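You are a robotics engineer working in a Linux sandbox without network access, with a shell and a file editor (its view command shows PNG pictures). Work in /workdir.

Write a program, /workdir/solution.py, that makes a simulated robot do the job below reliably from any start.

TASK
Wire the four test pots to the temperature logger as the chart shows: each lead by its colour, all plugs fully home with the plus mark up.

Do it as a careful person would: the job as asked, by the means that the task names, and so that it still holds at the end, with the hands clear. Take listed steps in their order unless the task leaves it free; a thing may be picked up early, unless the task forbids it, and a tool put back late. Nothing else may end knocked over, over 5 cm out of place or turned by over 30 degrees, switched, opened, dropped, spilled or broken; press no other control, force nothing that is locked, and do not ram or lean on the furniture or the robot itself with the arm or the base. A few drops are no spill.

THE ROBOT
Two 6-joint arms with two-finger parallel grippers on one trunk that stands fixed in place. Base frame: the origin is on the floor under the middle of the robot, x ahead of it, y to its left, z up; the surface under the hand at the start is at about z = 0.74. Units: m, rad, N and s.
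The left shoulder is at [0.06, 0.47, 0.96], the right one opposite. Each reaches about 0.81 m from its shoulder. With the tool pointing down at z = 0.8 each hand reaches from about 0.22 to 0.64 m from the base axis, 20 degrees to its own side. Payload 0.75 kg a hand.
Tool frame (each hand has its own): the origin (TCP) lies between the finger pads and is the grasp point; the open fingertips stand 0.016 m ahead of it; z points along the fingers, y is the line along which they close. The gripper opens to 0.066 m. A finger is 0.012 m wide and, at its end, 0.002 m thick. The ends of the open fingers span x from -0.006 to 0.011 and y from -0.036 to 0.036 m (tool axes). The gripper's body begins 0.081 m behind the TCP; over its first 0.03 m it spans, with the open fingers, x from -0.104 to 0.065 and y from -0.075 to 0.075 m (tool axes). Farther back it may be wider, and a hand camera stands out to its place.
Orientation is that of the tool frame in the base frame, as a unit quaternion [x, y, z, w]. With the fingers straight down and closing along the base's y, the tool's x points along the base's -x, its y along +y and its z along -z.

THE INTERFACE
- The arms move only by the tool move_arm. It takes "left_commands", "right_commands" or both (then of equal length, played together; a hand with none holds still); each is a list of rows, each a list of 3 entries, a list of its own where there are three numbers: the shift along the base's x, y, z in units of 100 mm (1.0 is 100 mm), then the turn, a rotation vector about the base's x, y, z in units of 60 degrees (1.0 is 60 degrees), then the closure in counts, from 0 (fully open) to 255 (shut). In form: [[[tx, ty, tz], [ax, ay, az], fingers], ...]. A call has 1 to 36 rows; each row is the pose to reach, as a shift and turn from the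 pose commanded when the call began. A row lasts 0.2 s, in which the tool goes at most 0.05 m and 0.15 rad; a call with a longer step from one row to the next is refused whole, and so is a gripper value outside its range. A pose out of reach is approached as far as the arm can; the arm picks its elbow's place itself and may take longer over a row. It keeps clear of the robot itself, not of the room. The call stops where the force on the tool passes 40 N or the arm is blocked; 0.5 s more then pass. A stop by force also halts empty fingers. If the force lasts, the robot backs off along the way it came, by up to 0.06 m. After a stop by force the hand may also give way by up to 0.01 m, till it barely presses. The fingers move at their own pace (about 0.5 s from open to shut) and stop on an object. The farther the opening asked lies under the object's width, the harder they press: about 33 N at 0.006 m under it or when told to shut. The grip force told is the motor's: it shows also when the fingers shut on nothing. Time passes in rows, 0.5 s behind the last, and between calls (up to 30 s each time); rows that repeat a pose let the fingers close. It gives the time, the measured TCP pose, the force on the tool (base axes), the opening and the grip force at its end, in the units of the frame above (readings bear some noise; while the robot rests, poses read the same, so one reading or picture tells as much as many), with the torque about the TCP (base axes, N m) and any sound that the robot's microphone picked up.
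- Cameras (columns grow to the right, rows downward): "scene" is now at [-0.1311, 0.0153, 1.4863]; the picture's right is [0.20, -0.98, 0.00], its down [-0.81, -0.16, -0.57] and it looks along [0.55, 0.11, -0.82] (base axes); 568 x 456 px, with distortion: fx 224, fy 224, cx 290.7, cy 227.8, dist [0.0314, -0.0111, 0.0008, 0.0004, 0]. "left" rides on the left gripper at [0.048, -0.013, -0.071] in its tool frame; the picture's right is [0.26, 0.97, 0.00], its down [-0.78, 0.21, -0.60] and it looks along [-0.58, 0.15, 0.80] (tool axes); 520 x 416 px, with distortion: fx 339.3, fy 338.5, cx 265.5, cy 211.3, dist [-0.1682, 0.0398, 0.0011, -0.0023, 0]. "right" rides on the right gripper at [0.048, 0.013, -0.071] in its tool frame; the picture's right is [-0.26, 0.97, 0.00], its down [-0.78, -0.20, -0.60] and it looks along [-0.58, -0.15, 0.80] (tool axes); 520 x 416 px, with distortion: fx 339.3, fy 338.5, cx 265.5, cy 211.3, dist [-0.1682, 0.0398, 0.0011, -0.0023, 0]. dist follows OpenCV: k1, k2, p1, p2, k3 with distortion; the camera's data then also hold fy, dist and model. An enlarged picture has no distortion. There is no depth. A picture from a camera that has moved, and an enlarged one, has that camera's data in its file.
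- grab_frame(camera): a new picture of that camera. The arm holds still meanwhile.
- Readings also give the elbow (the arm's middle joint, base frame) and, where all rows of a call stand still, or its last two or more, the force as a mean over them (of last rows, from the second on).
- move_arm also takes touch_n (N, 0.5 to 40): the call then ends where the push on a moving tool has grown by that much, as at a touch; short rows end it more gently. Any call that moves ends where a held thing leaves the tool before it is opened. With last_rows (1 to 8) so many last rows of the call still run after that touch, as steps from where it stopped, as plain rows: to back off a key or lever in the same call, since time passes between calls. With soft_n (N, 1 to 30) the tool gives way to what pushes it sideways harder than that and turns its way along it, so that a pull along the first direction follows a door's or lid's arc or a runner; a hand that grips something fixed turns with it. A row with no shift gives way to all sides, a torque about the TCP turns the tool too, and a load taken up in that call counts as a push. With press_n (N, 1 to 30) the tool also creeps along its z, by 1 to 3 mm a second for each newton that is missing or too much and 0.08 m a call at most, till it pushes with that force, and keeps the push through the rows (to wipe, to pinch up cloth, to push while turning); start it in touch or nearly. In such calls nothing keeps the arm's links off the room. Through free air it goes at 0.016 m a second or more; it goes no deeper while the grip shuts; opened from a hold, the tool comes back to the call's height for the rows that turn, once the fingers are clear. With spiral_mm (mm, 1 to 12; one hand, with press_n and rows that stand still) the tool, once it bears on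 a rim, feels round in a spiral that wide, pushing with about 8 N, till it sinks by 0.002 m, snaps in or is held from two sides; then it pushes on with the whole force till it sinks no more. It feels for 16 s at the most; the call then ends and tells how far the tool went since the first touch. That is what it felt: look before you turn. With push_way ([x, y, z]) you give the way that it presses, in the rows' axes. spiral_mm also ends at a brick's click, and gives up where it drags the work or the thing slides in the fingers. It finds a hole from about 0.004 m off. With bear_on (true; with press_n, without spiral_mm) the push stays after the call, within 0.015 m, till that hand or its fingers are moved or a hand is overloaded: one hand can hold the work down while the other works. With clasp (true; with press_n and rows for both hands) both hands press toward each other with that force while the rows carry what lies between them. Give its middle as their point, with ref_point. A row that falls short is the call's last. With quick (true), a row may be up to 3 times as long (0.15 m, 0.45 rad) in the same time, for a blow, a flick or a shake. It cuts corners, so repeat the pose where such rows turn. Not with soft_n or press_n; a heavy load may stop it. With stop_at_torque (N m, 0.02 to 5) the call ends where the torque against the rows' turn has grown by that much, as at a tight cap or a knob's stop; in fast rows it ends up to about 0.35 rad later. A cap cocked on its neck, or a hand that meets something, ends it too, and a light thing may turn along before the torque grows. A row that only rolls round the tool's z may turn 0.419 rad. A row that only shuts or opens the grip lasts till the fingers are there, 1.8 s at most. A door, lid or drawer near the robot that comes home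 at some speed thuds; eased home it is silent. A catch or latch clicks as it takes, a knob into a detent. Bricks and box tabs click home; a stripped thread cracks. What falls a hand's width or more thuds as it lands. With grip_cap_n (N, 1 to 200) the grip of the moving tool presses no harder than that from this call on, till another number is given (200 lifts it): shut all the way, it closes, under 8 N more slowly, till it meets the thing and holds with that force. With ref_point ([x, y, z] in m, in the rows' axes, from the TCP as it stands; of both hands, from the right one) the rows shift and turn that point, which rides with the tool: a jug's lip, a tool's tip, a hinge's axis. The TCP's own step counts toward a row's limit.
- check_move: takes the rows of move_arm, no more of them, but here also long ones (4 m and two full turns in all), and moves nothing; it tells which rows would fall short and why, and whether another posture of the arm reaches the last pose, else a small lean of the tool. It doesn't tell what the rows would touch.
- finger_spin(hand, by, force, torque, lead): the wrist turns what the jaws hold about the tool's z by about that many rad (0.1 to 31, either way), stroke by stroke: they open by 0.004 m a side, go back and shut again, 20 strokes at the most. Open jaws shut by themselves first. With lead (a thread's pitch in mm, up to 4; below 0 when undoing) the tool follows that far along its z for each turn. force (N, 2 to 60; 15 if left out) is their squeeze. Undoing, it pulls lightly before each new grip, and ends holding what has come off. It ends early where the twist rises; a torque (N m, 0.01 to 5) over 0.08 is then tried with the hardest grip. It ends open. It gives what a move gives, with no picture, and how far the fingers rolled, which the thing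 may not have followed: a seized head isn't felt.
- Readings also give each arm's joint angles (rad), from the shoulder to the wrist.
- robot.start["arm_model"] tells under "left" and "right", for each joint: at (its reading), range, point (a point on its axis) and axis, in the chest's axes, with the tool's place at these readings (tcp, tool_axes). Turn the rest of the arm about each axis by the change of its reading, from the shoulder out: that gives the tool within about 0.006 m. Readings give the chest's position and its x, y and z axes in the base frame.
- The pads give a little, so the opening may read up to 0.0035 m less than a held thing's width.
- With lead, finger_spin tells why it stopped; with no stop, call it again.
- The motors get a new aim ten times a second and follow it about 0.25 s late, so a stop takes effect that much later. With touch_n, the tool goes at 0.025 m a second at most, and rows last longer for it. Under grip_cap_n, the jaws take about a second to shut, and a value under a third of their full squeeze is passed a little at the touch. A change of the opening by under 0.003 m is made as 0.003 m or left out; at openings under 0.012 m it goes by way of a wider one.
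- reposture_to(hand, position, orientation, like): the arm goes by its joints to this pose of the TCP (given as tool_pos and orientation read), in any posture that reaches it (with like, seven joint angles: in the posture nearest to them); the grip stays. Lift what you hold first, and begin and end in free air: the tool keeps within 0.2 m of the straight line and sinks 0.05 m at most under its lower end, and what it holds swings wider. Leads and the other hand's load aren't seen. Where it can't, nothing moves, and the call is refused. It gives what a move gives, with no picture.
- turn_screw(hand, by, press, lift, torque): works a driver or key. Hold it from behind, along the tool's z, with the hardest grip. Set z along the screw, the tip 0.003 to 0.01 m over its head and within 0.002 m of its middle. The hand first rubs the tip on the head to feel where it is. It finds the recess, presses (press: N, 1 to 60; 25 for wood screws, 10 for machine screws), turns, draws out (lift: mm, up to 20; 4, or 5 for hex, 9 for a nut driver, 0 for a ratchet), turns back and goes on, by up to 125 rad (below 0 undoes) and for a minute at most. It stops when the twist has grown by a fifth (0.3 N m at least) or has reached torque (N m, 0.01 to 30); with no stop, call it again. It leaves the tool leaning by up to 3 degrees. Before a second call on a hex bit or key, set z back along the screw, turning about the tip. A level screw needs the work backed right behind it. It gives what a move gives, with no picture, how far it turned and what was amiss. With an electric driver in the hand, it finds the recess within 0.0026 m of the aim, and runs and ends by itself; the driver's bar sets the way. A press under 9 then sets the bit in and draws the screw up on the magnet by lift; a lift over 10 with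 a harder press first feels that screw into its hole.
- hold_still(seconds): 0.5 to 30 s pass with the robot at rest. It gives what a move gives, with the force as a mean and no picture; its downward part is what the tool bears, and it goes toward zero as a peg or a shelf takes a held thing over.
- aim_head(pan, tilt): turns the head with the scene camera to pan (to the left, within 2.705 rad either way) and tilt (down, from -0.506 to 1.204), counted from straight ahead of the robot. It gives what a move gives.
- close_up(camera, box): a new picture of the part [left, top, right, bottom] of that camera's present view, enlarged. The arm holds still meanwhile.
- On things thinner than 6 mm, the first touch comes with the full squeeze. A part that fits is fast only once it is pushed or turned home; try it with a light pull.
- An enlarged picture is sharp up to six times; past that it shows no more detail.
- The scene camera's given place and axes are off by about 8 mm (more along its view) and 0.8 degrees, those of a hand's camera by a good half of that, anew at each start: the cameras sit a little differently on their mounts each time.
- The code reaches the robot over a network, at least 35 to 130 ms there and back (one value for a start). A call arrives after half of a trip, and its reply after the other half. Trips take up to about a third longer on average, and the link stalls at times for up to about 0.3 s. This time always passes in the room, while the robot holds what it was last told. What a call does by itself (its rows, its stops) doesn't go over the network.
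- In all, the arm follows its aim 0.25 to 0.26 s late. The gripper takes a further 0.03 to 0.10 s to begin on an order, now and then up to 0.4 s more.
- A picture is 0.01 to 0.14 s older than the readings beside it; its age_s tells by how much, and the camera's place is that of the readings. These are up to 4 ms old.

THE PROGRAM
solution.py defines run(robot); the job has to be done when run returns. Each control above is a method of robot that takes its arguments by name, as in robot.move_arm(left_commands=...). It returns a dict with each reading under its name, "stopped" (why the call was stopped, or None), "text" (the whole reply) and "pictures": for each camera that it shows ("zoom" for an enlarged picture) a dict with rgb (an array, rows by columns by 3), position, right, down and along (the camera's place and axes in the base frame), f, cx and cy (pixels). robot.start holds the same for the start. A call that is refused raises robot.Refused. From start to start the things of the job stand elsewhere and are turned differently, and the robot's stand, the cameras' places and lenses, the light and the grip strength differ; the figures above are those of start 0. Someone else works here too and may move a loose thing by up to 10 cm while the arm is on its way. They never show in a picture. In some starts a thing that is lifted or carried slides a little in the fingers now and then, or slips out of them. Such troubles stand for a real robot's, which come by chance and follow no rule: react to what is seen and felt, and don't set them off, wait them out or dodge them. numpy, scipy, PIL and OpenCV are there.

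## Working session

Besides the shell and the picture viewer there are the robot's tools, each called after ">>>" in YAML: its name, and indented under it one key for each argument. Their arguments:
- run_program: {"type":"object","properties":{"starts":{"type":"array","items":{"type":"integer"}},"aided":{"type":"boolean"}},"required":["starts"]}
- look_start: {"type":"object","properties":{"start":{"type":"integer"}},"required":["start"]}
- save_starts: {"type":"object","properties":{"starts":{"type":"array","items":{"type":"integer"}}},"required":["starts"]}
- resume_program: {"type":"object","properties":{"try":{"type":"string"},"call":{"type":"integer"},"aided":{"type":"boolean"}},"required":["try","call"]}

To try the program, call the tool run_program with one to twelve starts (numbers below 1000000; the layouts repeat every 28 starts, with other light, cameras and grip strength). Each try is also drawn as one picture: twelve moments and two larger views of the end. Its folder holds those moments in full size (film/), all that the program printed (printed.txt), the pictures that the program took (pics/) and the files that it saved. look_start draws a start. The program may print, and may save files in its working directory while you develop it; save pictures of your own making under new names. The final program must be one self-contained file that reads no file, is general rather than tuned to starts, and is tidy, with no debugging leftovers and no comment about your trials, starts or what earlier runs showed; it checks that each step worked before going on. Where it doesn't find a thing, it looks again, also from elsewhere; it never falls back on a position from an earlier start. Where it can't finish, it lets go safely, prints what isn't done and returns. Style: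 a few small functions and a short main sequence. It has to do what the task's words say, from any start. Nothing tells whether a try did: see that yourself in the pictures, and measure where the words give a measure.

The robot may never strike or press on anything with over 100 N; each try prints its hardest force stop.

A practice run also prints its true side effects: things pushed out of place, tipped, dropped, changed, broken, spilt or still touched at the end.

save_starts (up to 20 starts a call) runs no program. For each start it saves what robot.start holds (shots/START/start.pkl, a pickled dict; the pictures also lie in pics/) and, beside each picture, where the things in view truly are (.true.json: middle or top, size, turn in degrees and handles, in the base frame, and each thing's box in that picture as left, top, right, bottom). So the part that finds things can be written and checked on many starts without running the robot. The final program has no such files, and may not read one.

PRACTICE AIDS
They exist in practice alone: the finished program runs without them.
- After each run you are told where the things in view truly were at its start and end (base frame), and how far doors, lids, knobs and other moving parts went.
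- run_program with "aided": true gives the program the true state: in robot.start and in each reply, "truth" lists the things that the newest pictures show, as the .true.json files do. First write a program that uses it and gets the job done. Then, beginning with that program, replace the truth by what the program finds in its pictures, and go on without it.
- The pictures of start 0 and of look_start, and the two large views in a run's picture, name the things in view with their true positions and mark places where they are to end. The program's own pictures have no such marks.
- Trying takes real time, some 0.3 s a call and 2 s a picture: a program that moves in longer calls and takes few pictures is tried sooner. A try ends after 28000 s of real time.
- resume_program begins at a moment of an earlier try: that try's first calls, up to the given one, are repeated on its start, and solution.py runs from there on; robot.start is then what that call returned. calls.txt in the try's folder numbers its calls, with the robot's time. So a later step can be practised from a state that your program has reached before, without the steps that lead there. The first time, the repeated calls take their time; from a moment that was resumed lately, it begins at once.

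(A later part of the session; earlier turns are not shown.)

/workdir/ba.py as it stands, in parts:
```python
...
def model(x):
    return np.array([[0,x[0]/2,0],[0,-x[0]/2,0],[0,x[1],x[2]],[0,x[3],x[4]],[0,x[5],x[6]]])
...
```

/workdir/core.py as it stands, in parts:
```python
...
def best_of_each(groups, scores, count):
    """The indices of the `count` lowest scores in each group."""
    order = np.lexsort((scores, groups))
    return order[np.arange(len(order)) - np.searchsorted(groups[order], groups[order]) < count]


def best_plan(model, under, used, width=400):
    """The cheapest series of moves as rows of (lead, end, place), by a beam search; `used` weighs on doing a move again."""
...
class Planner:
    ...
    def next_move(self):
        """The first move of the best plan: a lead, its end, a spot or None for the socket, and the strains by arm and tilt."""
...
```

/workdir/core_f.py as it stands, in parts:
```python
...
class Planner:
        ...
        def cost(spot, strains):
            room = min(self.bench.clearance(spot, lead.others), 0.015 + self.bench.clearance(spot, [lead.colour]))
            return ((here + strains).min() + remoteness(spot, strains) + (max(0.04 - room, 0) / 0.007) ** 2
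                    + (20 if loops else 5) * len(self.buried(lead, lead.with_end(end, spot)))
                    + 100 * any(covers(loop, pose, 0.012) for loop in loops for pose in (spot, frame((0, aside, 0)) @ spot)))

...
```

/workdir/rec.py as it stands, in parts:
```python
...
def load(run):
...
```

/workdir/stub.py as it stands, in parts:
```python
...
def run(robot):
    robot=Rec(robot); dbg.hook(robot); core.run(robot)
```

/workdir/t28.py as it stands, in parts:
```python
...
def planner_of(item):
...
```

```bash
cd /workdir; sed -n 800,1200p core.py
```

```text
    """Brings the held plug to a pose, low over the table and behind the plugs that are already in."""
    start = arm.pose @ arm.held
    start = row @ frame((min(0, -0.075 - (inv(row) @ start)[0, 3]), 0, 0)) @ inv(row) @ start
    lift, over = (raised(pose, row[2, 3] + 0.018 - pose[2, 3]) for pose in (start, goal))
    first = raised(start, min(0.018, lift[2, 3] - start[2, 3]))
    arm.move(*(pose @ inv(arm.held) for pose in (first, lift, over, goal)))


def put_down(arm, spot, row):
    carry(arm, raised(spot, 0.015), row)
    arm.move(spot @ inv(arm.held), pace=0.005, free=False)


def sight_socket(arm, colour, name, guess):
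    """The pose of the socket that lies ahead of the held plug."""
    seen, _ = find_socket(sight_held(arm, colour), guess, name, 22 if name.startswith("CH") else 35, (8, 2.5))
    return arm.level(seen, guess)


def line_up(arm, colour, socket, stands):
    """Brings the pins before the holes, looking again at each distance; gives the socket's pose."""
    for stand in stands:
        arm.move(socket @ frame((-stand, 0, 0)) @ inv(arm.held), pace=0.005)
        view = sight_held(arm, colour)
        with contextlib.suppress(Setback):
            socket = fit_holes(view, socket, (2, 0.1))
    return socket


def depth(arm, socket):
    return (inv(socket) @ arm.pose @ arm.held)[0, 3]


def feed_in(arm, socket):
    """Feeds the pins into the holes in small steps, each of which steers against the error that the last one left."""
    stalls = 0
    for _ in range(16):
        x, y, z = (inv(socket) @ arm.pose @ arm.held)[:3, 3]
        if x > -0.0115 or stalls > 2:
            break
        arm.nudge(socket[:3, :3] @ (1.5 * MM, -0.6 * y, -0.6 * z))
        stalls += x > -0.0155 and depth(arm, socket) < x + 0.6 * MM


def press_home(arm, socket):
    """Pushes straight on, harder and harder; tells whether the plug snapped in."""
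    for force in np.arange(3.5, 32, 3.5):
        if depth(arm, socket) < (-0.0135 if force < 12 else -0.0117):
            break
        with contextlib.suppress(Setback):
            arm.push(socket @ frame((depth(arm, socket) + MM, 0, 0)), force)
        if "snap" in arm.heard:
            return True
    return False


def draw_out(arm, socket):
    """Pulls the pins straight out of the holes."""
    for force in np.arange(1, 24, 2):
        if depth(arm, socket) > -0.016:
            arm.push(socket @ frame((depth(arm, socket) - 2 * MM, 0, 0)), -force)
    arm.glide(arm.joints)


def plug_in(arm, bench, colour, name):
    """Brings the held plug before its socket, lines it up and presses it home."""
    guess = arm.shift @ bench.sockets[name]

    def look_from(aside):
        carry(arm, guess @ frame((-0.09, arm.mount[1, 3], -0.004)) @ frame(aside), arm.shift @ bench.row)
        return sight_socket(arm, colour, name, guess)

    socket = first_to_work(look_from, np.array([(0, 0, 0), (0, 0, -12), (0, 15, -12), (0, -15, -12)]) * MM)
    for attempt, (y, z) in enumerate(AIMS):
        try:
            socket = line_up(arm, colour, socket, (0.042, 0.03, 0.023) if attempt else (0.06, 0.04, 0.029, 0.022))
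            feed_in(arm, socket @ frame((0, y, z)))
            if press_home(arm, socket):
                return
        finally:
            if "snap" not in arm.heard and arm.gap > 0.02:
                draw_out(arm, socket)
    raise Setback(f"the {colour} plug did not go into {name}")


def let_go(arm):
    """Takes all load off the hand, opens it and draws it up and away."""
    arm.held = None
    arm.glide(arm.joints)
    arm.open_to(max(0.04, arm.gap))
    back = 0.04 * (arm.pose[0, 3] > 0.38)
    arm.move(frame((-back / 8, 0, 0.025)) @ arm.pose, frame((-back, 0, 0.07)) @ arm.pose)
    arm.grip = 0
    arm.park()


# ---------------------------------------------------------------- leads

class Lead:
    """A lead's sockets and plugs from left to right; `home` and `loose` tell which ends are done and which can be taken."""

    def __init__(self, bench, colour):
        self.colour = colour
        self.names = sorted(bench.chart[colour], key=ROW.get, reverse=True)
        self.goals = [bench.sockets[name] for name in self.names]
        self.home, self.failures = set(), np.zeros((2, 2, len(TILTS)))

    def find(self, bench):
        """Looks up both plugs on the bench and follows the lead between them; tells whether they are there."""
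        held = [end for end in (0, 1) if bench.holds(self.names[end], self.colour)]
        self.home &= set(held)
        plugs = bench.loose(self.colour, 2 - len(self.home))
        self.stuck = [end for end in held if end not in self.home][:2 - len(self.home) - len(plugs)]
        lying = [end for end in (0, 1) if end not in self.home and end not in self.stuck]
        plugs = dict(zip(lying, plugs))
        self.ends = [plugs.get(end, goal @ frame((-0.006 * (end in self.stuck), 0, 0))) for end, goal in enumerate(self.goals)]
        self.loose = self.stuck + lying if len(plugs) == len(lying) else []
        self.cells = bench.trace(self.colour, self.ends)
        if len(plugs) == 2 and cv2.contourArea(self.cells.astype(np.float32), True) < 0:
            self.ends, self.cells = self.ends[::-1], self.cells[::-1]
        cells = self.cells[np.linspace(TAIL / GRID, len(self.cells) - 1 - TAIL / GRID, 2 * len(LOOP)).astype(int)]
        whole = len(self.cells) * GRID > 0.25 or bench.hidden[tuple(cells.T)].any()
        self.line = bench.grid[tuple(cells.T)][:, :2] if whole else None
        return len(plugs) == len(lying)

    def meets(self, other, where):
        """The places along this lead and the other, from 0 to 1, at which they meet within a part of the map."""
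        meeting = (norm(self.cells[:, None] - other.cells, axis=2) < 2.5) & where[tuple(self.cells.T)][:, None]
        return np.argwhere(meeting) / [len(self.cells), len(other.cells)]


def courses(plugs):
    """For pairs of plugs, as (x, y, heading), the lead between them, bent as little as may be from its loop at rest."""
    share = (np.arange(len(LOOP)) + 0.5) / len(LOOP)
    give = np.minimum.outer(share, share) - np.outer(share, share)
    tails = along(plugs, [-TAIL])[:, :, 0]
    headings = rest = LOOP + plugs[..., 2] @ [1 - share, share]
    for _ in range(10):
        steps = -LEAD / len(LOOP) * np.stack([np.cos(headings), np.sin(headings)], -1)
        slopes = steps[..., ::-1] * [-1, 1]
        miss = tails[:, 1] - tails[:, 0] - steps.sum(1) + (slopes * (headings - rest)[..., None]).sum(1)
        pull = np.linalg.solve(slopes.swapaxes(1, 2) @ give @ slopes + 1e-6 * np.eye(2), miss[..., None])
        headings = (headings + rest + (give @ slopes @ pull)[..., 0]) / 2
    return tails[:, :1] + np.cumsum(np.repeat(steps / 2, 2, 1), 1)


def along(plugs, xs):
    """Points on the axes of plugs that are given as (x, y, heading)."""
    return plugs[..., None, :2] + np.stack([np.cos(plugs[..., 2:]) * xs, np.sin(plugs[..., 2:]) * xs], -1)


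class Shapes:
    """The ways in which a lead may lie between two of some places, and how these bear on each other.

    touch[shape, shape]: whether they overlap.  room[shape, place]: how far the shape keeps from a plug there.
    side[shape, place]: whether the shape has a strand to the left (1) and to the right (2) of the place.
    """

    def __init__(self, plugs, lines, places):
        bodies = along(plugs, [0.002, -0.012, -0.026, -0.04]).reshape(len(plugs), 8, 2)
        points = (np.hstack([lines, bodies]) @ [1, 1j]).astype(np.complex64)
        widths = np.r_[np.zeros(lines.shape[1]), 2 * [0.004, 0.011, 0.011, 0.002]].astype(np.float32)
        grips = (along(places, [-0.028, -0.014, 0]) @ [1, 1j]).astype(np.complex64)
        self.room = np.transpose([np.min([(abs(points - point) - widths).min(1) for point in grip], 0) for grip in grips])
        self.touch, self.side = np.zeros((len(plugs),) * 2, bool), np.zeros(self.room.shape, np.uint8)
        ends, middles = along(plugs, [-0.014])[:, :, 0], grips[:, 1]
        for x in np.arange(0.15, 0.6, 0.015):
            strip = np.where(abs(points.real - x) < 0.0075, points.imag, np.nan)
            left, right = np.fmax.reduce(strip, 1), np.fmin.reduce(strip, 1)
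            self.touch |= (left[:, None] > right) & (right[:, None] < left)
            here = abs(middles.real - x) < 0.0076
            aside = np.c_[left, right, np.where(ends[..., 0] < x, ends[..., 1], np.nan)][..., None] - middles.imag[here]
            self.side[:, here] = (aside > 0).any(1) + 2 * (aside < 0).any(1)


def across(side, other_side):
    """Whether a strand of a lead runs between places on these sides of it."""
    return (side != other_side) & (side | other_side == 3)


# ---------------------------------------------------------------- planning

class Model:
    """Foresees what moves cost. A state tells at which places each lead's plugs are, and which lead lies under which.

    The places are the sockets (0 to 7), where the plugs are now (8 to 15), and the spots on the table.
    `strains` tells for each place how awkward it is to hold a plug there, as it is and at each of the TURNS.
    """

    def __init__(self, leads, poses, strains, lifters):
        places = np.array([(*pose[:2, 3], yaw(pose)) for pose in poses])
        self.start = np.array([[2 * index + end + 8 * (end in lead.loose) for end in (0, 1)] for index, lead in enumerate(leads)])
        self.lifters, self.loose = lifters, np.arange(len(places)) >= 8
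        self.kinds = np.r_[[0] * 8, [1] * 8, 2 + (places[16:, 1] + 0.45) // 0.08 * 2 + (places[16:, 0] > 0.335)].astype(int)
        self.apart, leftward = norm(places[:, None, :2] - places[:, :2], axis=2), places[:, None, 1] - places[:, 1]
        allowed = (self.apart > 0.055) & (self.apart < SPAN) & (leftward > 0.025)
        allowed[1:16:2] = allowed[:, 0:16:2] = False
        allowed[tuple(self.start.T)] = allowed[range(0, 8, 2), range(1, 8, 2)] = True
        self.stretch = np.where(allowed, (np.maximum(self.apart - 0.22, 0) / 0.13) ** 2 * (self.loose[:, None] | self.loose), np.inf)
        turned = np.digitize(self.apart, TURNING_SPANS) * np.where(leftward > 0, 1, -1) * self.loose[:, None]
        turned[self.start, self.start[:, ::-1]] = 0
        self.lay_out(leads, places, allowed, np.where(turned, np.r_[0, TURNS][turned], places[:, 2:]))
        strain = (strains[:, :, None] + strains[:, 0]).min((3, 4))[np.arange(len(places))[:, None], turned]
        self.effort = np.where(strain < 25, 1 + strain / 8 + self.apart[:, None] / 2, np.inf)
        self.effort[:8] = self.effort[..., 8:16] = np.inf
        self.ahead = np.array([self.costs_ahead(index) for index in range(len(leads))])

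    def lay_out(self, leads, places, allowed, headings):
        """Works out a lead's shape for each allowed pair of places; those that are seen on the table are taken as they are."""
        pairs = np.argwhere(allowed)
        self.shape = np.cumsum(allowed).reshape(allowed.shape) - 1
        plugs = np.dstack([places[pairs, :2], headings[pairs, pairs[:, ::-1]]])
        lines = courses(plugs)
        for lead, pair in zip(leads, self.start):
            if lead.line is not None:
                lines[self.shape[tuple(pair)]] = lead.line
        self.shapes = Shapes(plugs, lines, places)
        self.crowding = (np.maximum(0.045 - self.shapes.room, 0) / 0.016) ** 2 * self.loose

    def costs_ahead(self, index):
        """For each pair of places, what it would cost to wire a lead from there if it were alone."""
        costs = np.full(self.apart.shape, np.inf)
        costs[2 * index, 2 * index + 1] = 0
        for _ in range(8):
            onward = costs + self.stretch
            costs = np.min([costs, (self.effort + onward.T).min(2), (self.effort + onward).min(2).T], 0)
        if np.isinf(costs[tuple(self.start[index])]):
            costs[:], costs[tuple(self.start[index])] = np.inf, 0
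        return costs

    def options(self, at, lead, end):
        """The states and places for which taking a lead's end there is no great detour."""
        onward = np.swapaxes(self.ahead[lead] + self.stretch, 1, end)[at[:, lead, 1 - end]]
        now = self.ahead[lead, at[:, lead, 0], at[:, lead, 1], None]
        return np.nonzero(self.effort[at[:, lead, end], at[:, lead, 1 - end]] + onward < now + 4)

    def move(self, at, under, lead, end, to):
        """For many states at once: the cost of taking a lead's end to a place, and the states that follow."""
        was, partner, before, side = at[:, lead, end], at[:, lead, 1 - end], self.shape[at[..., 0], at[..., 1]], self.shapes.side
        at, under = at.copy(), under.copy()
        at[:, lead, end] = to
        pair = tuple(at[:, lead].T)
        shape, cost = self.shape[pair], self.effort[was, partner, to] + self.stretch[pair]
        for other in (other for other in range(4) if other != lead):
            theirs, plugs = before[:, other], at[:, other].T
            below, above, touch = under[:, lead, other], under[:, other, lead], self.shapes.touch[shape, theirs]
            passes = across(side[theirs, was], side[theirs, to])
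            sweeps = (across(side[before[:, lead], plugs], side[shape, plugs]) & self.loose[plugs]).any(0)
            unhooks = below & above & self.lifters[was, other] & ((side[theirs, was] == 3) != (side[theirs, to] == 3))
            hooks = below & (passes | sweeps) & ~unhooks
            linked = hooks | below & above & ~unhooks
            at_stake = 0.4 + self.loose[plugs].any(0) + self.loose[partner]
            cost += self.crowding[theirs, was] + self.crowding[theirs, to] + 0.6 * self.crowding[shape, plugs].sum(0) + 0.4 * sweeps
            cost += at_stake * (6 * hooks + 4 * (linked & ~touch) + below * (0.3 + 6 * self.apart[was, to]))
            under[:, lead, other], under[:, other, lead] = below & (touch | linked | unhooks), linked | touch & ~below
        return cost, at, under


def best_of_each(groups, scores, count):
    """The indices of the `count` lowest scores in each group."""
    order = np.lexsort((scores, groups))
    return order[np.arange(len(order)) - np.searchsorted(groups[order], groups[order]) < count]


def best_plan(model, under, used, width=400):
    """The cheapest series of moves as rows of (lead, end, place), by a beam search; `used` weighs on doing a move again."""
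    at, under, cost, plans = model.start[None], under[None], np.zeros(1), np.zeros((1, 0, 3), int)
    best, least = [], np.inf
    while len(at) and plans.shape[1] < 26:
        options = []
        for lead, end in itertools.product(range(4), (0, 1)):
            states, to = model.options(at, lead, end)
            more, *after = model.move(at[states], under[states], lead, end, to)
            options.append((cost[states] + more + 2 * used[lead, end, to], *after, states, np.outer(to, (0, 0, 1)) + (lead, end, 0)))
        cost, at, under, states, moves = map(np.concatenate, zip(*options))
        ahead = model.ahead[range(4), at[..., 0], at[..., 1]]
        guess = cost + ahead.sum(1) + (under * (ahead[:, :, None] > 0) * (1.5 + 2 * (ahead[:, None] == 0))).sum((1, 2))
        kinds = model.kinds[at].reshape(-1, 8) @ 32 ** np.arange(8) + under.reshape(-1, 16) @ 2 ** np.arange(40, 56)
        keep = np.flatnonzero(guess < least)
        keep = keep[best_of_each(kinds[keep], guess[keep], 1)]
        keep = keep[best_of_each(np.ceil(ahead[keep].sum(1) / 1.2), guess[keep], width)]
        cost, at, under, plans = cost[keep], at[keep], under[keep], np.hstack([plans[states[keep]], moves[keep, None]])
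        if len(keep) and not ahead[keep[0]].any():
            best, least = plans[0], cost[0]
    return best


class Planner:
    """Chooses the moves, so that no lead is hooked round another or laid onto a loose plug."""

    def __init__(self, arms, bench):
        self.arms, self.bench = arms, bench
        self.leads = [Lead(bench, colour) for colour in bench.chart]
        widths = np.array([ROW[lead.names[0]] - ROW[lead.names[1]] for lead in self.leads])
        self.under = widths[:, None] < widths - 0.05
        self.spots = [frame((x, y + 0.02 * (line % 2), TABLE + BODY[2] / 2)) for y in np.arange(-0.44, 0.56, 0.04)
                      for line, x in enumerate(np.arange(bench.row[0, 3] - 0.08, 0.28, -0.045))]
        self.spot_strains = [self.strains(spot) for spot in self.spots]
        self.used = np.zeros((4, 2, 16 + len(self.spots)))

    def survey(self):
        for gaze in GAZES:
            self.bench.survey(gaze)
            if all([lead.find(self.bench) for lead in self.leads]):
                break

    def strains(self, plug):
        """For a plug as it is and at each of the TURNS, and for each arm and tilt: how awkward it is to hold it."""
        at_socket = plug[2, 3] > TABLE + SOCKET_HEIGHT / 2
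        poses = [plug] + [frame(apply(plug, MIDDLE), (0, 0, turn)) @ frame(-MIDDLE) for turn in TURNS]
        tools = [[pose @ grasp(tilt) for tilt in TILTS] for pose in poses]
        strains = [[[arm.strain(arm.shift @ tool) + self.bench.clash(tool) / MM for tool in row] for arm in self.arms] for row in tools]
        return np.where(at_socket & (abs(TILTS / DEG - 29) > 8), np.inf, strains + ((TILTS / DEG - 26) / 12) ** 2)

    def layers(self):
        """Notes which lead lies under which; gives for each place the leads from which the plug there can be unhooked."""
        bench, lifters = self.bench, np.zeros((16 + len(self.spots), 4), bool)
        for (a, lead), (b, other) in itertools.permutations(enumerate(self.leads), 2):
            lower = lead.meets(other, (bench.tints[other.colour] > 0.7) & ~bench.hidden)
            upper = other.meets(lead, (bench.tints[lead.colour] > 0.7) & ~bench.hidden)[:, ::-1]
            self.under[a, b] = len(lower) or self.under[a, b] and len(lead.meets(other, bench.hidden))
            outer_lower, outer_upper = (abs(places - 0.5).sum(1) for places in (lower, upper))
            if len(upper) and outer_upper.max() > outer_lower.max(initial=0) - 0.03:
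                lifters[8 + 2 * a + (upper[outer_upper.argmax(), 0] > 0.5), b] = True
        return lifters

    def next_move(self):
        """The first move of the best plan: a lead, its end, a spot or None for the socket, and the strains by arm and tilt."""
        poses = [pose for lead in self.leads for pose in lead.goals] + [pose for lead in self.leads for pose in lead.ends]
        strains = np.array([self.strains(pose) for pose in poses] + self.spot_strains)
        failures = np.vstack([lead.failures for lead in self.leads])
        strains[8:16, 0] += 2 * failures + 2 * failures.sum(2, keepdims=True) + failures.sum((1, 2), keepdims=True)
        poses += self.spots
        model = self.model = Model(self.leads, poses, strains, self.layers())
        self.poses, self.plan = poses, best_plan(model, self.under, self.used)
        for index, end, to in self.plan[:1]:
            was = model.start[index, end]
            self.used[index, end, to] += to > 7
            self.expected = model.move(model.start[None], self.under[None], index, end, np.array([to]))[2][0]
            room = np.delete(model.shapes.room[model.shape[tuple(model.start.T)], was], index).min()
            return self.leads[index], end, poses[to] if to > 7 else None, strains[was, 0] + strains[to, 0], room < 0.024


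# ---------------------------------------------------------------- the job

def move_plug(planner, lead, end, spot, ways, hemmed_in):
    """Takes one end of a lead to a spot on the table or, without one, into its socket."""
    bench, plug = planner.bench, lead.ends[end]
    side, tilt = np.unravel_index(ways.argmin(), ways.shape)
    arm = planner.arms[side]
    try:
        pick(arm, arm.shift @ plug, lead.colour, grasp(TILTS[tilt], 4.5 * MM if hemmed_in else MM))
        if end in lead.stuck:
            draw_out(arm, arm.pose @ arm.held)
        if spot is None:
            plug_in(arm, bench, lead.colour, lead.names[end])
            lead.home.add(end)
        else:
            put_down(arm, arm.shift @ spot, arm.shift @ bench.row)
        lead.failures[:], planner.under = 0, planner.expected
    except Setback as setback:
        print(f"trying again: {setback}")
        lead.failures[end, side, tilt] += 1
        if arm.held is not None and arm.gap > 0.02:
            with contextlib.suppress(Setback):
                put_down(arm, arm.shift @ plug, arm.shift @ bench.row)
    first_to_work(let_go, 3 * [arm])


def wire_up(robot, arms):
    """Does the job; gives the sockets that are still open."""
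    for arm in arms:
        arm.park()
        arm.calibrate()
    bench = first_to_work(lambda gaze: Bench(robot, gaze), GAZES)
    for arm in arms:
        first_to_work(lambda back: get_bearings(arm, bench, back), (0.125, 0.15, 0.11))
        arm.park()
    planner = Planner(arms, bench)
    planner.survey()
    for _ in range(28):
        move = planner.next_move()
        if move is None or sum(lead.failures.sum() for lead in planner.leads) > 4:
            break
        move_plug(planner, *move)
        planner.survey()
    return [name for lead in planner.leads for end, name in enumerate(lead.names) if end not in lead.home]


def run(robot):
    arms = [Arm(robot, side) for side in ("left", "right")]
    try:
        still_open = wire_up(robot, arms)
        print(f"not done: no plug is home in {', '.join(still_open)}" if still_open else "all eight plugs are home")
    except (Setback, robot.Refused) as trouble:
        print(f"not done: the wiring was broken off, as {trouble}")
        for arm in arms:
            with contextlib.suppress(Setback, robot.Refused):
                let_go(arm)
```

```bash
cd /workdir; cat stub.py; cat dbg.py; cat t28.py; cat rec.py; cat maps.sh; ls runs | tail -20
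```

```text
import sys; sys.path.insert(0,'/workdir')
import core, dbg
from rec import Rec
def run(robot):
    robot=Rec(robot); dbg.hook(robot); core.run(robot)
"""development only: overlays and printing"""
import core, cv2, numpy as np, os, sys
from core import *
np.set_printoptions(precision=1,suppress=True,linewidth=200)
def show(T): v=offset(np.eye(4),T); return f'{v[:3]*1000} {v[3:]/DEG}'
OUT='ov'; count=[0]; LOG=[None]; ROBOT=[None]
def log(*a):
    if LOG[0] is None: LOG[0]=open('log.txt','w')
    print(f'#{ROBOT[0].n}',*a,file=LOG[0],flush=True)
def save(im,tag):
    os.makedirs(OUT,exist_ok=True); count[0]+=1
    cv2.imwrite(f'{OUT}/{ROBOT[0].n:03d}{tag}.jpg',im[::-1,::-1,::-1] if im.shape[1]<=520 else im[...,::-1],[1,90])
def P(p): return tuple(int(round(v*16)) for v in p)
def draw_plug(im,view,pose,col=(255,0,0)):
    pts=view.project(apply(pose,SHELL)); h=cv2.convexHull(np.round(pts*16).astype(np.int32))
    cv2.polylines(im,[h],True,col,1,cv2.LINE_AA,4)
    for m in (PLUS,MINUS,(PIN,0.0055,0),(PIN,-0.0055,0)): cv2.circle(im,P(view.project(apply(pose,m))),32,col,1,cv2.LINE_AA,4)
state={}; surveys=[]
import pickle
def unders(p,u): return ','.join(f'{p.leads[a].colour[0]}<{p.leads[b].colour[0]}' for a,b in np.argwhere(u))
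def plan_text(p):
    s=p.model; at,u=s.start[None],p.under[None]; o=[]; tot=0
    for l,e,to in p.plan:
        c,at,u=s.move(at,u,l,e,np.array([to])); q=p.poses[to]; tot+=c[0]
        o.append(f"{p.leads[l].colour[0]}{'LR'[e]}>"+('*' if to<8 else f'{q[0,3]*100:.0f},{q[1,3]*100:.0f}')+(f'({c[0]:.1f})' if c[0]>3 else ''))
    return f'c{tot:.1f} '+' '.join(o)
def wrap(obj,name,after=None,before=None):
    if not hasattr(obj,name): return
    f=getattr(obj,name)
    def g(*a,**k):
        if before: before(*a,**k)
        try: r=f(*a,**k)
        except Setback as e:
            log(name,'FAILED',e); raise
        if after: after(r,*a,**k)
        return r
    setattr(obj,name,g)
def hook(robot):
    ROBOT[0]=robot; LOG[0]=None; surveys.clear()
    if state.get('hooked'): return
    state['hooked']=True
    f0,s0=core.fit_plug,core.find_socket
    def fit_plug(view,guess,colour,*a,**k):
        im=view.rgb.copy(); hand=im.shape[1]<=520
        try: r=f0(view,guess,colour,*a,**k)
        except Setback:
            draw_plug(im,view,guess,(0,0,255)); save(im,'plugfail'); raise
        if hand: draw_plug(im,view,r[0]); save(im,'plug'); state['plug']=(view,r[0])
        if not r[1]: log('  no plus')
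        return r
    def find_socket(view,guess,socket,*a,**k):
        im=view.rgb.copy(); im[view.clear==0,2]//=2
        def draw(p,col):
            for m in core.marks_of(socket): cv2.circle(im,P(view.project(apply(p,(0,m[0]*MM,m[1]*MM)))),32,col,1,cv2.LINE_AA,4)
        mine=state.get('plug',(None,))[0] is view
        try: r=s0(view,guess,socket,*a,**k)
        except Setback:
            if mine: log('   sock none','at',show(inv(guess)@state['plug'][1]))
            draw(guess,(0,0,255)); save(im,'sockfail'); raise
        if im.shape[1]<=520: log('   sock',r[1],show(inv(guess)@r[0]),*(['at',show(inv(r[0])@state['plug'][1])] if mine else []))
        draw(r[0],(255,0,0)); save(im,'sock'); return r
    core.fit_plug=fit_plug; core.find_socket=find_socket
    h0=core.fit_holes
    def fit_holes(view,guess,*a,**k):
        im=view.rgb.copy(); im[view.clear==0,2]//=2
        def draw(p,col):
            for y,z,area,_ in HOLES:
                t=np.linspace(0,6.28,9); r=np.sqrt(area/np.pi)
                for q in view.project(apply(p,np.c_[0*t,y+r*np.cos(t),r*np.sin(t)]*MM)): cv2.circle(im,P(q),8,col,1,cv2.LINE_AA,4)
        try: r=h0(view,guess,*a,**k)
        except Setback:
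            log('   holes none','at',show(inv(guess)@state['plug'][1])); draw(guess,(0,0,255)); save(im,'holesfail'); raise
        log('   holes',(inv(guess)@r)[:3,3]*1000,'at',show(inv(r)@state['plug'][1])); state['sock']=r
        draw(r,(255,0,0)); save(im,'holes'); return r
    core.fit_holes=fit_holes
    wrap(core,'get_bearings',lambda r,arm,*a: log('bearings',arm.side,(arm.shift[:3,3]*1000),'err',arm.error/DEG,'mount',(arm.mount-arm.given_mount)[:3,3]*1000))
    wrap(core,'read_chart',lambda r,*a: log('chart',r))
    wrap(core,'sight_plug',lambda r,arm,guess,*a: log('   plug',(inv(guess)@r)[:3,3]*1000,round(yaw(inv(guess)@r)/DEG),'q',arm.joints[2:5].round(2).tolist()))
    def b(arm,plug,colour,hold,*a): state['hold']=hold; log(' pick',arm.side,colour,round(np.arctan2(hold[0,2],-hold[2,2])/DEG),'tip',round(apply(hold,FINGERTIP)[2]*1000+6.35,1))
    wrap(core,'pick',lambda r,arm,*a: log('  held',show(state['hold']@arm.held),'gap',arm.gap),b)
    def b(arm,bench,colour,name,*a): log(' plug_in',name)
    wrap(core,'plug_in',lambda r,*a: log(' HOME'),b)
    def a_(_,arm,r): state['s']=r; log('  entered',show(inv(r)@arm.pose@arm.held),arm.force,'held',show(state['hold']@arm.held),'q',arm.joints[2:5].round(2).tolist())
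    wrap(core,'feed_in',a_)
    def b(arm,socket): state['s']=socket; log('  draw_out')
    wrap(core,'draw_out',None,b)
    def a_(r,arm,*a):
        log('   push',round(float(a[1]),1),show(inv(state['s'])@arm.pose@arm.held),arm.force,arm.heard)
    wrap(core.Arm,'push',a_)
    def a_(r,arm,*a):
        if arm.heard and 'snap' not in arm.heard: log('  HEARD',arm.heard)
    wrap(core.Arm,'send',a_)
    wrap(core,'put_down',lambda r,arm,spot,*a: log('  put',show(inv(spot)@arm.pose@arm.held),arm.force))
    def a_(r,p,*a):
        if r:
            lead,end,spot=r[:3]
            log('PLAN',f'[{unders(p,p.under)}]',f'n{len(p.plan)}',plan_text(p))
            log('MOVE',lead.colour,lead.names[end],'from',(lead.ends[end][:2,3]*1000).round(),round(yaw(lead.ends[end])/DEG),'to','socket' if spot is None else (spot[:2,3]*1000).round(),*(['STUCK'] if lead.stuck else []),*(['hemmed'] if r[4] else []))
        draw_map(p.bench,p.leads,r); surveys.append((ROBOT[0].n,p.bench.row,[dict(t.__dict__) for t in p.bench.tiles])); pickle.dump(surveys,open('surveys.pkl','wb'))
    wrap(core.Planner,'next_move',a_)
    def a_(r,lead,*a):
        if not r: log('MISSING',lead.colour)
    wrap(core.Lead,'find',a_)
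    wrap(core,'sight_held'); wrap(core,'sight_socket')
def draw_map(bench,leads,move=None):
    g=table_grid((0.2,0.6),(-0.5,0.6),1.4*MM)
    im=np.max([t.sample(g) for t in bench.tiles],0)[::-1,::-1].copy()
    px=lambda p: P(((g[0,-1,1]-p[1])/1.4/MM,(g[-1,0,0]-p[0])/1.4/MM))
    def box(T,col): cv2.polylines(im,[np.array([px(apply(T,(x,y,0))) for x,y in ((0,.0125),(.015,0),(0,-.0125),(-.034,-.0125),(-.034,.0125))])],True,col,1,cv2.LINE_AA,4)
    for l in leads:
        for e in l.loose: box(l.ends[e],(0,0,0))
    if move:
        l,e,spot=move[:3]; to=l.goals[e] if spot is None else spot
        box(to,(255,0,0)); cv2.line(im,px(l.ends[e][:3,3]),px(to[:3,3]),(255,0,0),1,cv2.LINE_AA,4)
    cv2.putText(im,str(ROBOT[0].n),(4,16),0,0.55,(255,0,0),1); save(im,'map')
# first plan for saved surveys
import pickle,sys,time,core
from core import *
CHART={"yellow": ("pot 1", "CH 3"), "green": ("pot 2", "CH 1"), "orange": ("pot 3", "CH 4"), "purple": ("pot 4", "CH 2")}
R=type('R',(),{})(); R.start=pickle.load(open(f'shots/0/start.pkl','rb'))
arms=[Arm(R,s) for s in ('left','right')]
def planner_of(item):
    tag,row,tiles=item
    b=Bench.__new__(Bench); b.row=row; b.chart=CHART; b.tiles=[]
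    for t in tiles:
        v=View.__new__(View); v.__dict__.update(t); b.tiles.append(v)
    b.sockets={n:row@frame((0,y,0)) for n,y in ROW.items()}
    b.grid=table_grid((0.18,row[0,3]+0.06),(-0.6,0.7),GRID); b.read_map()
    p=Planner(arms,b)
    for l in p.leads: l.home={0,1}; l.ok=l.find(b)
    return p
def unders(p,u): return ','.join(f'{p.leads[a].colour[0]}<{p.leads[b].colour[0]}' for a,b in np.argwhere(u))
def plan_text(p):
    s=p.model; at,u=s.start[None],p.under[None]; o=[]; tot=0
    for l,e,to in p.plan:
        c,at,u=s.move(at,u,l,e,np.array([to])); q=p.poses[to]; tot+=c[0]
        o.append(f"{p.leads[l].colour[0]}{'LR'[e]}>"+('*' if to<8 else f'{q[0,3]*100:.0f},{q[1,3]*100:.0f}')+(f'({c[0]:.1f})' if c[0]>3 else ''))
    return f'c{tot:.1f} '+' '.join(o)
if __name__=='__main__':
    S=pickle.load(open('set.pkl','rb'))
    for k in map(int,sys.argv[1:]):
        t0=time.time(); p=planner_of(S[k]); t1=time.time(); p.next_move()
        lif=[f"{p.leads[(i-8)//2].colour[0]}{'LR'[i%2]}" for i,b in np.argwhere(p.model.lifters) if p.under[(i-8)//2,b]]
        print(S[k][0],f'[{unders(p,p.under)}]',*lif,f'n{len(p.plan)}',plan_text(p),f'{t1-t0:.0f}+{time.time()-t1:.0f}s',flush=True)
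"""development only: records every call and reply; replays them"""
import pickle, numpy as np, cv2, time
class Rec:
    def __init__(s,robot):
        s._r=robot; s.start=robot.start; s.Refused=robot.Refused; s.f=open('rec.pkl','wb'); s._dump(('start',{},robot.start)); s.n=0; s.truth=robot.start.get('truth')
    def _dump(s,e):
        r=dict(e[2]); r['pictures']={k:{**v,'rgb':cv2.imencode('.png',v['rgb'])[1]} for k,v in r.get('pictures',{}).items()}
        pickle.dump((e[0],e[1],r),s.f); s.f.flush()
    def __getattr__(s,name):
        def call(**kw):
            r=getattr(s._r,name)(**kw); s.n+=1; s.last=r
            if r.get('truth'): s.truth=r['truth']
            s._dump((name,kw,r)); return r
        return call
def load(run):
    out=[]
    with open(f'/workdir/runs/{run}/rec.pkl','rb') as f:
        while True:
            try: e=pickle.load(f)
            except EOFError: break
            for v in e[2]['pictures'].values(): v['rgb']=cv2.imdecode(v['rgb'],1)
            out.append(e)
    return out
class Replay:
    class Refused(Exception): pass
    def __init__(s,run):
        s.log=load(run); s.start=s.log[0][2]; s.n=0; s.truth=s.start.get('truth')
    def __getattr__(s,name):
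        def call(**kw):
            s.n+=1
            if s.n>=len(s.log): raise SystemExit('end of record')
            e=s.log[s.n]
            if e[0]!=name: raise SystemExit(f'diverged at {s.n}: {name} for {e[0]}')
            s.last=e[2]
            if e[2].get('truth'): s.truth=e[2]['truth']
            return e[2]
        return call
#!/bin/bash
# maps.sh run [first] [count] [cols] [scale]
python3 - "$@" <<'PY'
import sys,glob,cv2,numpy as np
a=sys.argv; f=sorted(glob.glob(f'/workdir/runs/{a[1]}/ov/*map.jpg')); i=int(a[2]) if len(a)>2 else 0; n=int(a[3]) if len(a)>3 else 18; c=int(a[4]) if len(a)>4 else 3; s=float(a[5]) if len(a)>5 else 0.65
ims=[cv2.resize(cv2.imread(x),None,fx=s,fy=s,interpolation=cv2.INTER_AREA) for x in f[i:i+n]]; ims+=[0*ims[0]]*(-len(ims)%c)
cv2.imwrite('/workdir/v/a.png',np.vstack([np.hstack(ims[k:k+c]) for k in range(0,len(ims),c)])); print(len(f))
PY
023_start106
023_start134
023_start162
023_start22
023_start50
023_start78
024_start50
025_start106
025_start134
025_start162
025_start190
025_start22
025_start50
025_start78
026_start58
026_start59
026_start62
026_start65
026_start68
026_start69
```

```bash
cd /workdir; cat > t31.py <<'E'
import cProfile,pstats,pickle,t28,core,sys
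S=pickle.load(open('set.pkl','rb'))
p=t28.planner_of(S[int(sys.argv[1])])
cProfile.run('p.next_move()','prof')
pstats.Stats('prof').sort_stats('tottime').print_stats(10)
print(len(p.spots), p.model.shapes.touch.shape)
E
python3 t31.py 3 | tail -22
```

```text
Fri Dec 25 14:44:38 2026    prof

         501871 function calls in 20.700 seconds

   Ordered by: internal time
   List reduced from 153 to 10 due to restriction <10>

   ncalls  tottime  percall  cumtime  percall filename:lineno(function)
      137    7.614    0.056    9.933    0.073 /workdir/core.py:1036(move)
        1    4.214    4.214   19.635   19.635 /workdir/core.py:1064(best_plan)
       34    3.815    0.112    4.287    0.126 /workdir/core.py:1058(best_of_each)
    14380    3.165    0.000    3.165    0.000 {method 'reduce' of 'numpy.ufunc' objects}
       35    0.456    0.013    0.456    0.013 {method 'searchsorted' of 'numpy.ndarray' objects}
      136    0.210    0.002    0.407    0.003 /workdir/core.py:1030(options)
      181    0.207    0.001    0.207    0.001 {method 'nonzero' of 'numpy.ndarray' objects}
        1    0.159    0.159    0.287    0.287 /workdir/core.py:958(__init__)
      274    0.102    0.000    0.102    0.000 {method 'copy' of 'numpy.ndarray' objects}


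100 (3240, 3240)
```

```bash
cd /workdir; cp core.py core_g.py; python3 - <<'E'
s=open('core.py').read()
old=s[s.index("        kinds = model.kinds[at]"):s.index("        cost, at, under, plans = cost[keep]")]
new='''        stages = np.ceil(ahead.sum(1) / 1.2).astype(int)
        leading = np.full(stages.max(initial=0) + 1, least)
        np.minimum.at(leading, stages, guess + MARGIN)
        keep = np.flatnonzero(guess < np.minimum.accumulate(leading)[stages])
        kinds = model.kinds[at[keep]].reshape(-1, 8) @ 32 ** np.arange(8) + under[keep].reshape(-1, 16) @ 2 ** np.arange(40, 56)
        keep = keep[best_of_each(kinds, guess[keep], 1)]
        keep = keep[best_of_each(stages[keep], guess[keep], width)]
'''
s=s.replace(old,new).replace("def best_plan(model, under, used, width=400):","import os\nMARGIN=float(os.environ.get('M',4))\ndef best_plan(model, under, used, width=int(os.environ.get('W',400))):")
open('core.py','w').write(s)
E
L="0 2 3 4 7 9 10 13 17 18 25 26"
(M=100 W=400 python3 t28.py $L | awk '{print $1,$(NF), $0}' | sed -E 's/ [yogp][LR]>.*//' > o1.txt) &
(M=4 W=300 python3 t28.py $L | awk '{print $1,$(NF), $0}' | sed -E 's/ [yogp][LR]>.*//' > o2.txt;  M=6 W=150 python3 t28.py $L | awk '{print $1,$(NF), $0}' | sed -E 's/ [yogp][LR]>.*//' > o3.txt) ; wait; for f in o1 o2 o3; do awk '{printf "%s %s %s %s | ", $1,$2,$(NF-1),$NF}' $f.txt; echo; done
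```

```text
L0 3+15s n16 c20.1 | L2 3+18s n17 c27.5 | L3 3+19s n15 c28.1 | L4 3+19s n15 c27.0 | L7 3+23s n16 c28.5 | L9 4+22s n17 c26.8 | L10 3+23s n17 c31.7 | L13 4+26s n18 c32.2 | L17 3+21s n17 c29.6 | L18 3+20s n15 c26.4 | L25 3+19s n15 c27.5 | L26 3+27s n16 c40.0 | 
L0 3+4s n16 c20.1 | L2 3+4s n16 c27.8 | L3 3+4s n15 c28.1 | L4 3+4s n15 c27.0 | L7 3+5s n16 c28.5 | L9 3+5s n17 c27.4 | L10 3+9s n17 c83.8 | L13 3+4s n18 c32.2 | L17 3+5s n17 c29.6 | L18 3+4s n17 c30.3 | L25 3+5s n15 c27.5 | L26 3+8s n16 c60.4 | 
L0 3+3s n16 c20.1 | L2 3+4s n16 c27.8 | L3 3+4s n15 c28.1 | L4 3+4s n15 c27.0 | L7 3+4s n15 c29.0 | L9 3+4s n15 c28.6 | L10 3+6s n19 c36.0 | L13 3+4s n17 c33.8 | L17 3+6s n19 c35.2 | L18 3+4s n15 c29.5 | L25 3+5s n16 c27.9 | L26 3+7s n15 c60.6 | 
```

```bash
cd /workdir; L="0 2 3 4 7 9 10 13 17 18 25 26"
(M=12 W=300 python3 t28.py $L > o1.txt) &
(M=8 W=400 python3 t28.py $L > o2.txt) ; wait; for f in o1 o2; do sed -E 's/ [yogp][LR]>.* / /' $f.txt | awk '{printf "%s %s %s %s | ", $1,$(NF-2),$(NF-1),$NF}'; echo; done; M=100 python3 t28.py 26 10
```

```text
L0 n16 c20.1 4+9s | L2 n16 c27.8 3+10s | L3 n15 c28.1 3+11s | L4 n15 c27.0 3+10s | L7 n16 c28.5 3+14s | L9 n17 c27.4 3+11s | L10 n17 c31.7 3+10s | L13 n18 c32.2 3+10s | L17 n17 c29.6 3+9s | L18 n15 c26.4 3+9s | L25 n15 c27.5 3+8s | L26 n16 c40.0 3+12s | 
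L0 n16 c20.1 4+9s | L2 n17 c27.5 3+12s | L3 n15 c28.1 3+12s | L4 n15 c27.0 3+12s | L7 n16 c28.5 3+13s | L9 n17 c26.8 3+11s | L10 n17 c31.7 3+11s | L13 n18 c32.2 3+10s | L17 n17 c29.6 3+11s | L18 n15 c26.4 3+9s | L25 n15 c27.5 3+9s | L26 n16 c42.7 3+15s | 
L26 [g<p,p<g] pR n16 c40.0 oL>36,40 yR>* oR>31,2(3.9) yL>* oL>45,8 pR>*(7.6) oR>* oL>* gL>31,-30 pL>36,4(6.4) pL>* gL>31,-6 gR>31,-14 gL>36,20 gR>* gL>* 3+24s
L10 [y<p,p<y] pL n17 c31.7 pL>36,8(6.2) oR>31,22 yR>*(5.1) yL>* pL>* gL>31,-14 pR>* oL>36,32 gL>31,-2 gR>36,-8 gL>36,16 gR>* gL>* oR>31,2 oL>31,10 oR>* oL>* 3+21s
```

```bash
cd /workdir; python3 - <<'E'
s=open('core.py').read()
s=s.replace("import os\nMARGIN=float(os.environ.get('M',4))\ndef best_plan(model, under, used, width=int(os.environ.get('W',400))):","def best_plan(model, under, used, width=300, margin=12):").replace("guess + MARGIN","guess + margin")
open('core.py','w').write(s)
E
python3 t28.py 5; cp stub.py solution.py
```

```text
L5 [p<y] n16 c22.0 oR>31,22 oL>31,30 yL>* yR>* pL>* gL>40,-30 pR>* gL>31,-6 gR>36,-12 gL>36,16 gR>* gL>* oR>31,2 oL>31,10 oR>* oL>* 3+11s
```

>>> run_program:
  starts: [86,87,93,97,94,82]

```text
start 86: the program ran to its end; ended at 739 s after 508 calls; force stops 0; side effects: none; picture: runs/027_start86/film.png
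truly, at the start (base frame, m): yellow lead middle [0.321, 0.152, 0.742]; yellow plug middle [0.424, 0.196, 0.746], turned -85.0 degrees; yellow plug middle [0.43, 0.126, 0.746], turned -85.0 degrees; green lead middle [0.301, -0.284, 0.743]; green plug middle [0.413, -0.288, 0.746], turned -110.0 degrees; green plug middle [0.389, -0.353, 0.746], turned -110.0 degrees; orange lead middle [0.254, 0.356, 0.742]; orange plug middle [0.365, 0.351, 0.746], turned -111.0 degrees; orange plug middle [0.34, 0.285, 0.746], turned -111.0 degrees; purple lead middle [0.343, -0.147, 0.743]; purple plug middle [0.432, -0.079, 0.746], turned -72.0 degrees; purple plug middle [0.454, -0.146, 0.746], turned -72.0 degrees
truly, at the end (base frame, m): yellow lead middle [0.42, 0.173, 0.754]; yellow plug middle [0.512, 0.341, 0.78], turned -92.0 degrees; yellow plug middle [0.512, 0.005, 0.78], turned -90.0 degrees; green lead middle [0.405, 0.163, 0.755]; green plug middle [0.512, 0.226, 0.78], turned -91.0 degrees; green plug middle [0.512, 0.105, 0.78], turned -90.0 degrees; orange lead middle [0.405, -0.105, 0.756]; orange plug middle [0.512, -0.045, 0.78], turned -90.0 degrees; orange plug middle [0.512, -0.165, 0.78], turned -90.0 degrees; purple lead middle [0.419, -0.11, 0.754]; purple plug middle [0.511, 0.055, 0.78], turned -90.0 degrees; purple plug middle [0.511, -0.28, 0.78], turned -90.0 degrees
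trying again: the orange plug's outline is unclear
all eight plugs are home

start 87: the program ran to its end; ended at 807 s after 556 calls; force stops 2, the hardest at 43 N; side effects: none; picture: runs/027_start87/film.png
truly, at the start (base frame, m): yellow lead middle [0.382, 0.254, 0.743]; yellow plug middle [0.492, 0.279, 0.746], turned -95.0 degrees; yellow plug middle [0.481, 0.211, 0.746], turned -91.0 degrees; green lead middle [0.278, -0.241, 0.742]; green plug middle [0.383, -0.201, 0.746], turned -88.0 degrees; green plug middle [0.385, -0.271, 0.746], turned -88.0 degrees; orange lead middle [0.35, 0.359, 0.743]; orange plug middle [0.427, 0.435, 0.746], turned -66.0 degrees; orange plug middle [0.467, 0.373, 0.747], turned -67.0 degrees; purple lead middle [0.32, -0.047, 0.742]; purple plug middle [0.43, -0.068, 0.746], turned -119.0 degrees; purple plug middle [0.396, -0.129, 0.746], turned -119.0 degrees
truly, at the end (base frame, m): yellow lead middle [0.42, 0.17, 0.754]; yellow plug middle [0.512, 0.34, 0.78], turned -90.0 degrees; yellow plug middle [0.512, 0.005, 0.78], turned -90.0 degrees; green lead middle [0.405, 0.168, 0.755]; green plug middle [0.512, 0.225, 0.78], turned -91.0 degrees; green plug middle [0.512, 0.105, 0.78], turned -90.0 degrees; orange lead middle [0.405, -0.106, 0.756]; orange plug middle [0.512, -0.045, 0.78], turned -90.0 degrees; orange plug middle [0.512, -0.165, 0.78], turned -90.0 degrees; purple lead middle [0.42, -0.111, 0.754]; purple plug middle [0.512, 0.055, 0.78], turned -90.0 degrees; purple plug middle [0.512, -0.28, 0.78], turned -90.0 degrees
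trying again: the right arm stopped in row 1 (right hand): the force on the tool passed its limit at 43 N (the readings are from after the stop); the commanded pose is now the measured one
trying again: the right arm stopped in row 1 (right hand): the force on the tool passed its limit at 40 N (the readings are from after the stop); the commanded pose is now the measured one
all eight plugs are home

start 93: the program ran to its end; ended at 777 s after 535 calls; force stops 0; side effects: none; picture: runs/027_start93/film.png
truly, at the start (base frame, m): yellow lead middle [0.283, 0.196, 0.743]; yellow plug middle [0.392, 0.221, 0.747], turned -95.0 degrees; yellow plug middle [0.385, 0.151, 0.746], turned -95.0 degrees; green lead middle [0.371, -0.392, 0.742]; green plug middle [0.438, -0.303, 0.746], turned -55.0 degrees; green plug middle [0.478, -0.36, 0.746], turned -55.0 degrees; orange lead middle [0.319, 0.346, 0.743]; orange plug middle [0.411, 0.409, 0.746], turned -74.0 degrees; orange plug middle [0.431, 0.342, 0.746], turned -74.0 degrees; purple lead middle [0.269, -0.051, 0.742]; purple plug middle [0.38, -0.04, 0.746], turned -102.0 degrees; purple plug middle [0.365, -0.108, 0.746], turned -102.0 degrees
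truly, at the end (base frame, m): yellow lead middle [0.419, 0.176, 0.754]; yellow plug middle [0.512, 0.34, 0.78], turned -90.0 degrees; yellow plug middle [0.512, 0.006, 0.78], turned -91.0 degrees; green lead middle [0.405, 0.167, 0.755]; green plug middle [0.512, 0.225, 0.78], turned -90.0 degrees; green plug middle [0.512, 0.106, 0.78], turned -91.0 degrees; orange lead middle [0.405, -0.103, 0.756]; orange plug middle [0.512, -0.045, 0.78], turned -90.0 degrees; orange plug middle [0.512, -0.165, 0.78], turned -90.0 degrees; purple lead middle [0.42, -0.111, 0.754]; purple plug middle [0.512, 0.055, 0.78], turned -90.0 degrees; purple plug middle [0.512, -0.28, 0.78], turned -90.0 degrees
all eight plugs are home

start 97: the program ran to its end; ended at 760 s after 507 calls; force stops 0; side effects: none; picture: runs/027_start97/film.png
truly, at the start (base frame, m): yellow lead middle [0.322, 0.278, 0.744]; yellow plug middle [0.434, 0.254, 0.746], turned -115.0 degrees; yellow plug middle [0.395, 0.197, 0.746], turned -123.0 degrees; green lead middle [0.264, -0.228, 0.742]; green plug middle [0.372, -0.253, 0.746], turned -121.0 degrees; green plug middle [0.336, -0.312, 0.746], turned -121.0 degrees; orange lead middle [0.344, 0.451, 0.743]; orange plug middle [0.456, 0.465, 0.746], turned -102.0 degrees; orange plug middle [0.436, 0.394, 0.746], turned -98.0 degrees; purple lead middle [0.31, -0.123, 0.742]; purple plug middle [0.422, -0.117, 0.746], turned -105.0 degrees; purple plug middle [0.404, -0.184, 0.746], turned -105.0 degrees; wiring chart middle [0.796, 0.129, 0.903], turned -97.0 degrees
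truly, at the end (base frame, m): yellow lead middle [0.419, 0.174, 0.754]; yellow plug middle [0.512, 0.341, 0.78], turned -91.0 degrees; yellow plug middle [0.512, 0.006, 0.78], turned -91.0 degrees; green lead middle [0.405, 0.162, 0.755]; green plug middle [0.512, 0.225, 0.78], turned -91.0 degrees; green plug middle [0.512, 0.105, 0.78], turned -90.0 degrees; orange lead middle [0.403, -0.096, 0.755]; orange plug middle [0.512, -0.045, 0.78], turned -91.0 degrees; orange plug middle [0.512, -0.165, 0.78], turned -90.0 degrees; purple lead middle [0.42, -0.109, 0.754]; purple plug middle [0.512, 0.056, 0.78], turned -91.0 degrees; purple plug middle [0.512, -0.28, 0.78], turned -90.0 degrees
all eight plugs are home

start 94: the program ran to its end; ended at 718 s after 510 calls; force stops 0; side effects: none; picture: runs/027_start94/film.png
truly, at the start (base frame, m): yellow lead middle [0.331, 0.071, 0.743]; yellow plug middle [0.414, 0.147, 0.746], turned -66.0 degrees; yellow plug middle [0.442, 0.083, 0.746], turned -66.0 degrees; green lead middle [0.257, -0.274, 0.742]; green plug middle [0.358, -0.225, 0.746], turned -83.0 degrees; green plug middle [0.366, -0.295, 0.746], turned -83.0 degrees; orange lead middle [0.313, 0.401, 0.742]; orange plug middle [0.424, 0.416, 0.746], turned -101.0 degrees; orange plug middle [0.411, 0.348, 0.746], turned -101.0 degrees; purple lead middle [0.308, -0.008, 0.743]; purple plug middle [0.415, 0.024, 0.747], turned -91.0 degrees; purple plug middle [0.414, -0.046, 0.746], turned -91.0 degrees
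truly, at the end (base frame, m): yellow lead middle [0.42, 0.175, 0.754]; yellow plug middle [0.512, 0.34, 0.78], turned -90.0 degrees; yellow plug middle [0.512, 0.005, 0.78], turned -90.0 degrees; green lead middle [0.405, 0.168, 0.755]; green plug middle [0.512, 0.225, 0.78], turned -91.0 degrees; green plug middle [0.512, 0.105, 0.78], turned -91.0 degrees; orange lead middle [0.405, -0.106, 0.756]; orange plug middle [0.512, -0.045, 0.78], turned -90.0 degrees; orange plug middle [0.512, -0.165, 0.78], turned -90.0 degrees; purple lead middle [0.42, -0.109, 0.754]; purple plug middle [0.512, 0.055, 0.78], turned -91.0 degrees; purple plug middle [0.512, -0.28, 0.78], turned -90.0 degrees
all eight plugs are home

start 82: the program ran to its end; ended at 882 s after 562 calls; force stops 0; side effects: none; picture: runs/027_start82/film.png
truly, at the start (base frame, m): yellow lead middle [0.365, 0.16, 0.742]; yellow plug middle [0.474, 0.135, 0.746], turned -121.0 degrees; yellow plug middle [0.438, 0.075, 0.746], turned -121.0 degrees; green lead middle [0.282, -0.299, 0.743]; green plug middle [0.382, -0.256, 0.746], turned -85.0 degrees; green plug middle [0.391, -0.325, 0.746], turned -84.0 degrees; orange lead middle [0.399, 0.464, 0.742]; orange plug middle [0.506, 0.432, 0.746], turned -125.0 degrees; orange plug middle [0.466, 0.375, 0.746], turned -125.0 degrees; purple lead middle [0.283, -0.139, 0.743]; purple plug middle [0.38, -0.083, 0.746], turned -78.0 degrees; purple plug middle [0.395, -0.151, 0.746], turned -79.0 degrees
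truly, at the end (base frame, m): yellow lead middle [0.42, 0.172, 0.753]; yellow plug middle [0.512, 0.34, 0.78], turned -91.0 degrees; yellow plug middle [0.512, 0.005, 0.78], turned -90.0 degrees; green lead middle [0.405, 0.163, 0.755]; green plug middle [0.512, 0.226, 0.78], turned -91.0 degrees; green plug middle [0.512, 0.105, 0.78], turned -91.0 degrees; orange lead middle [0.404, -0.103, 0.755]; orange plug middle [0.512, -0.045, 0.78], turned -91.0 degrees; orange plug middle [0.511, -0.165, 0.78], turned -90.0 degrees; purple lead middle [0.42, -0.117, 0.755]; purple plug middle [0.512, 0.056, 0.78], turned -92.0 degrees; purple plug middle [0.512, -0.28, 0.78], turned -91.0 degrees
all eight plugs are home
```

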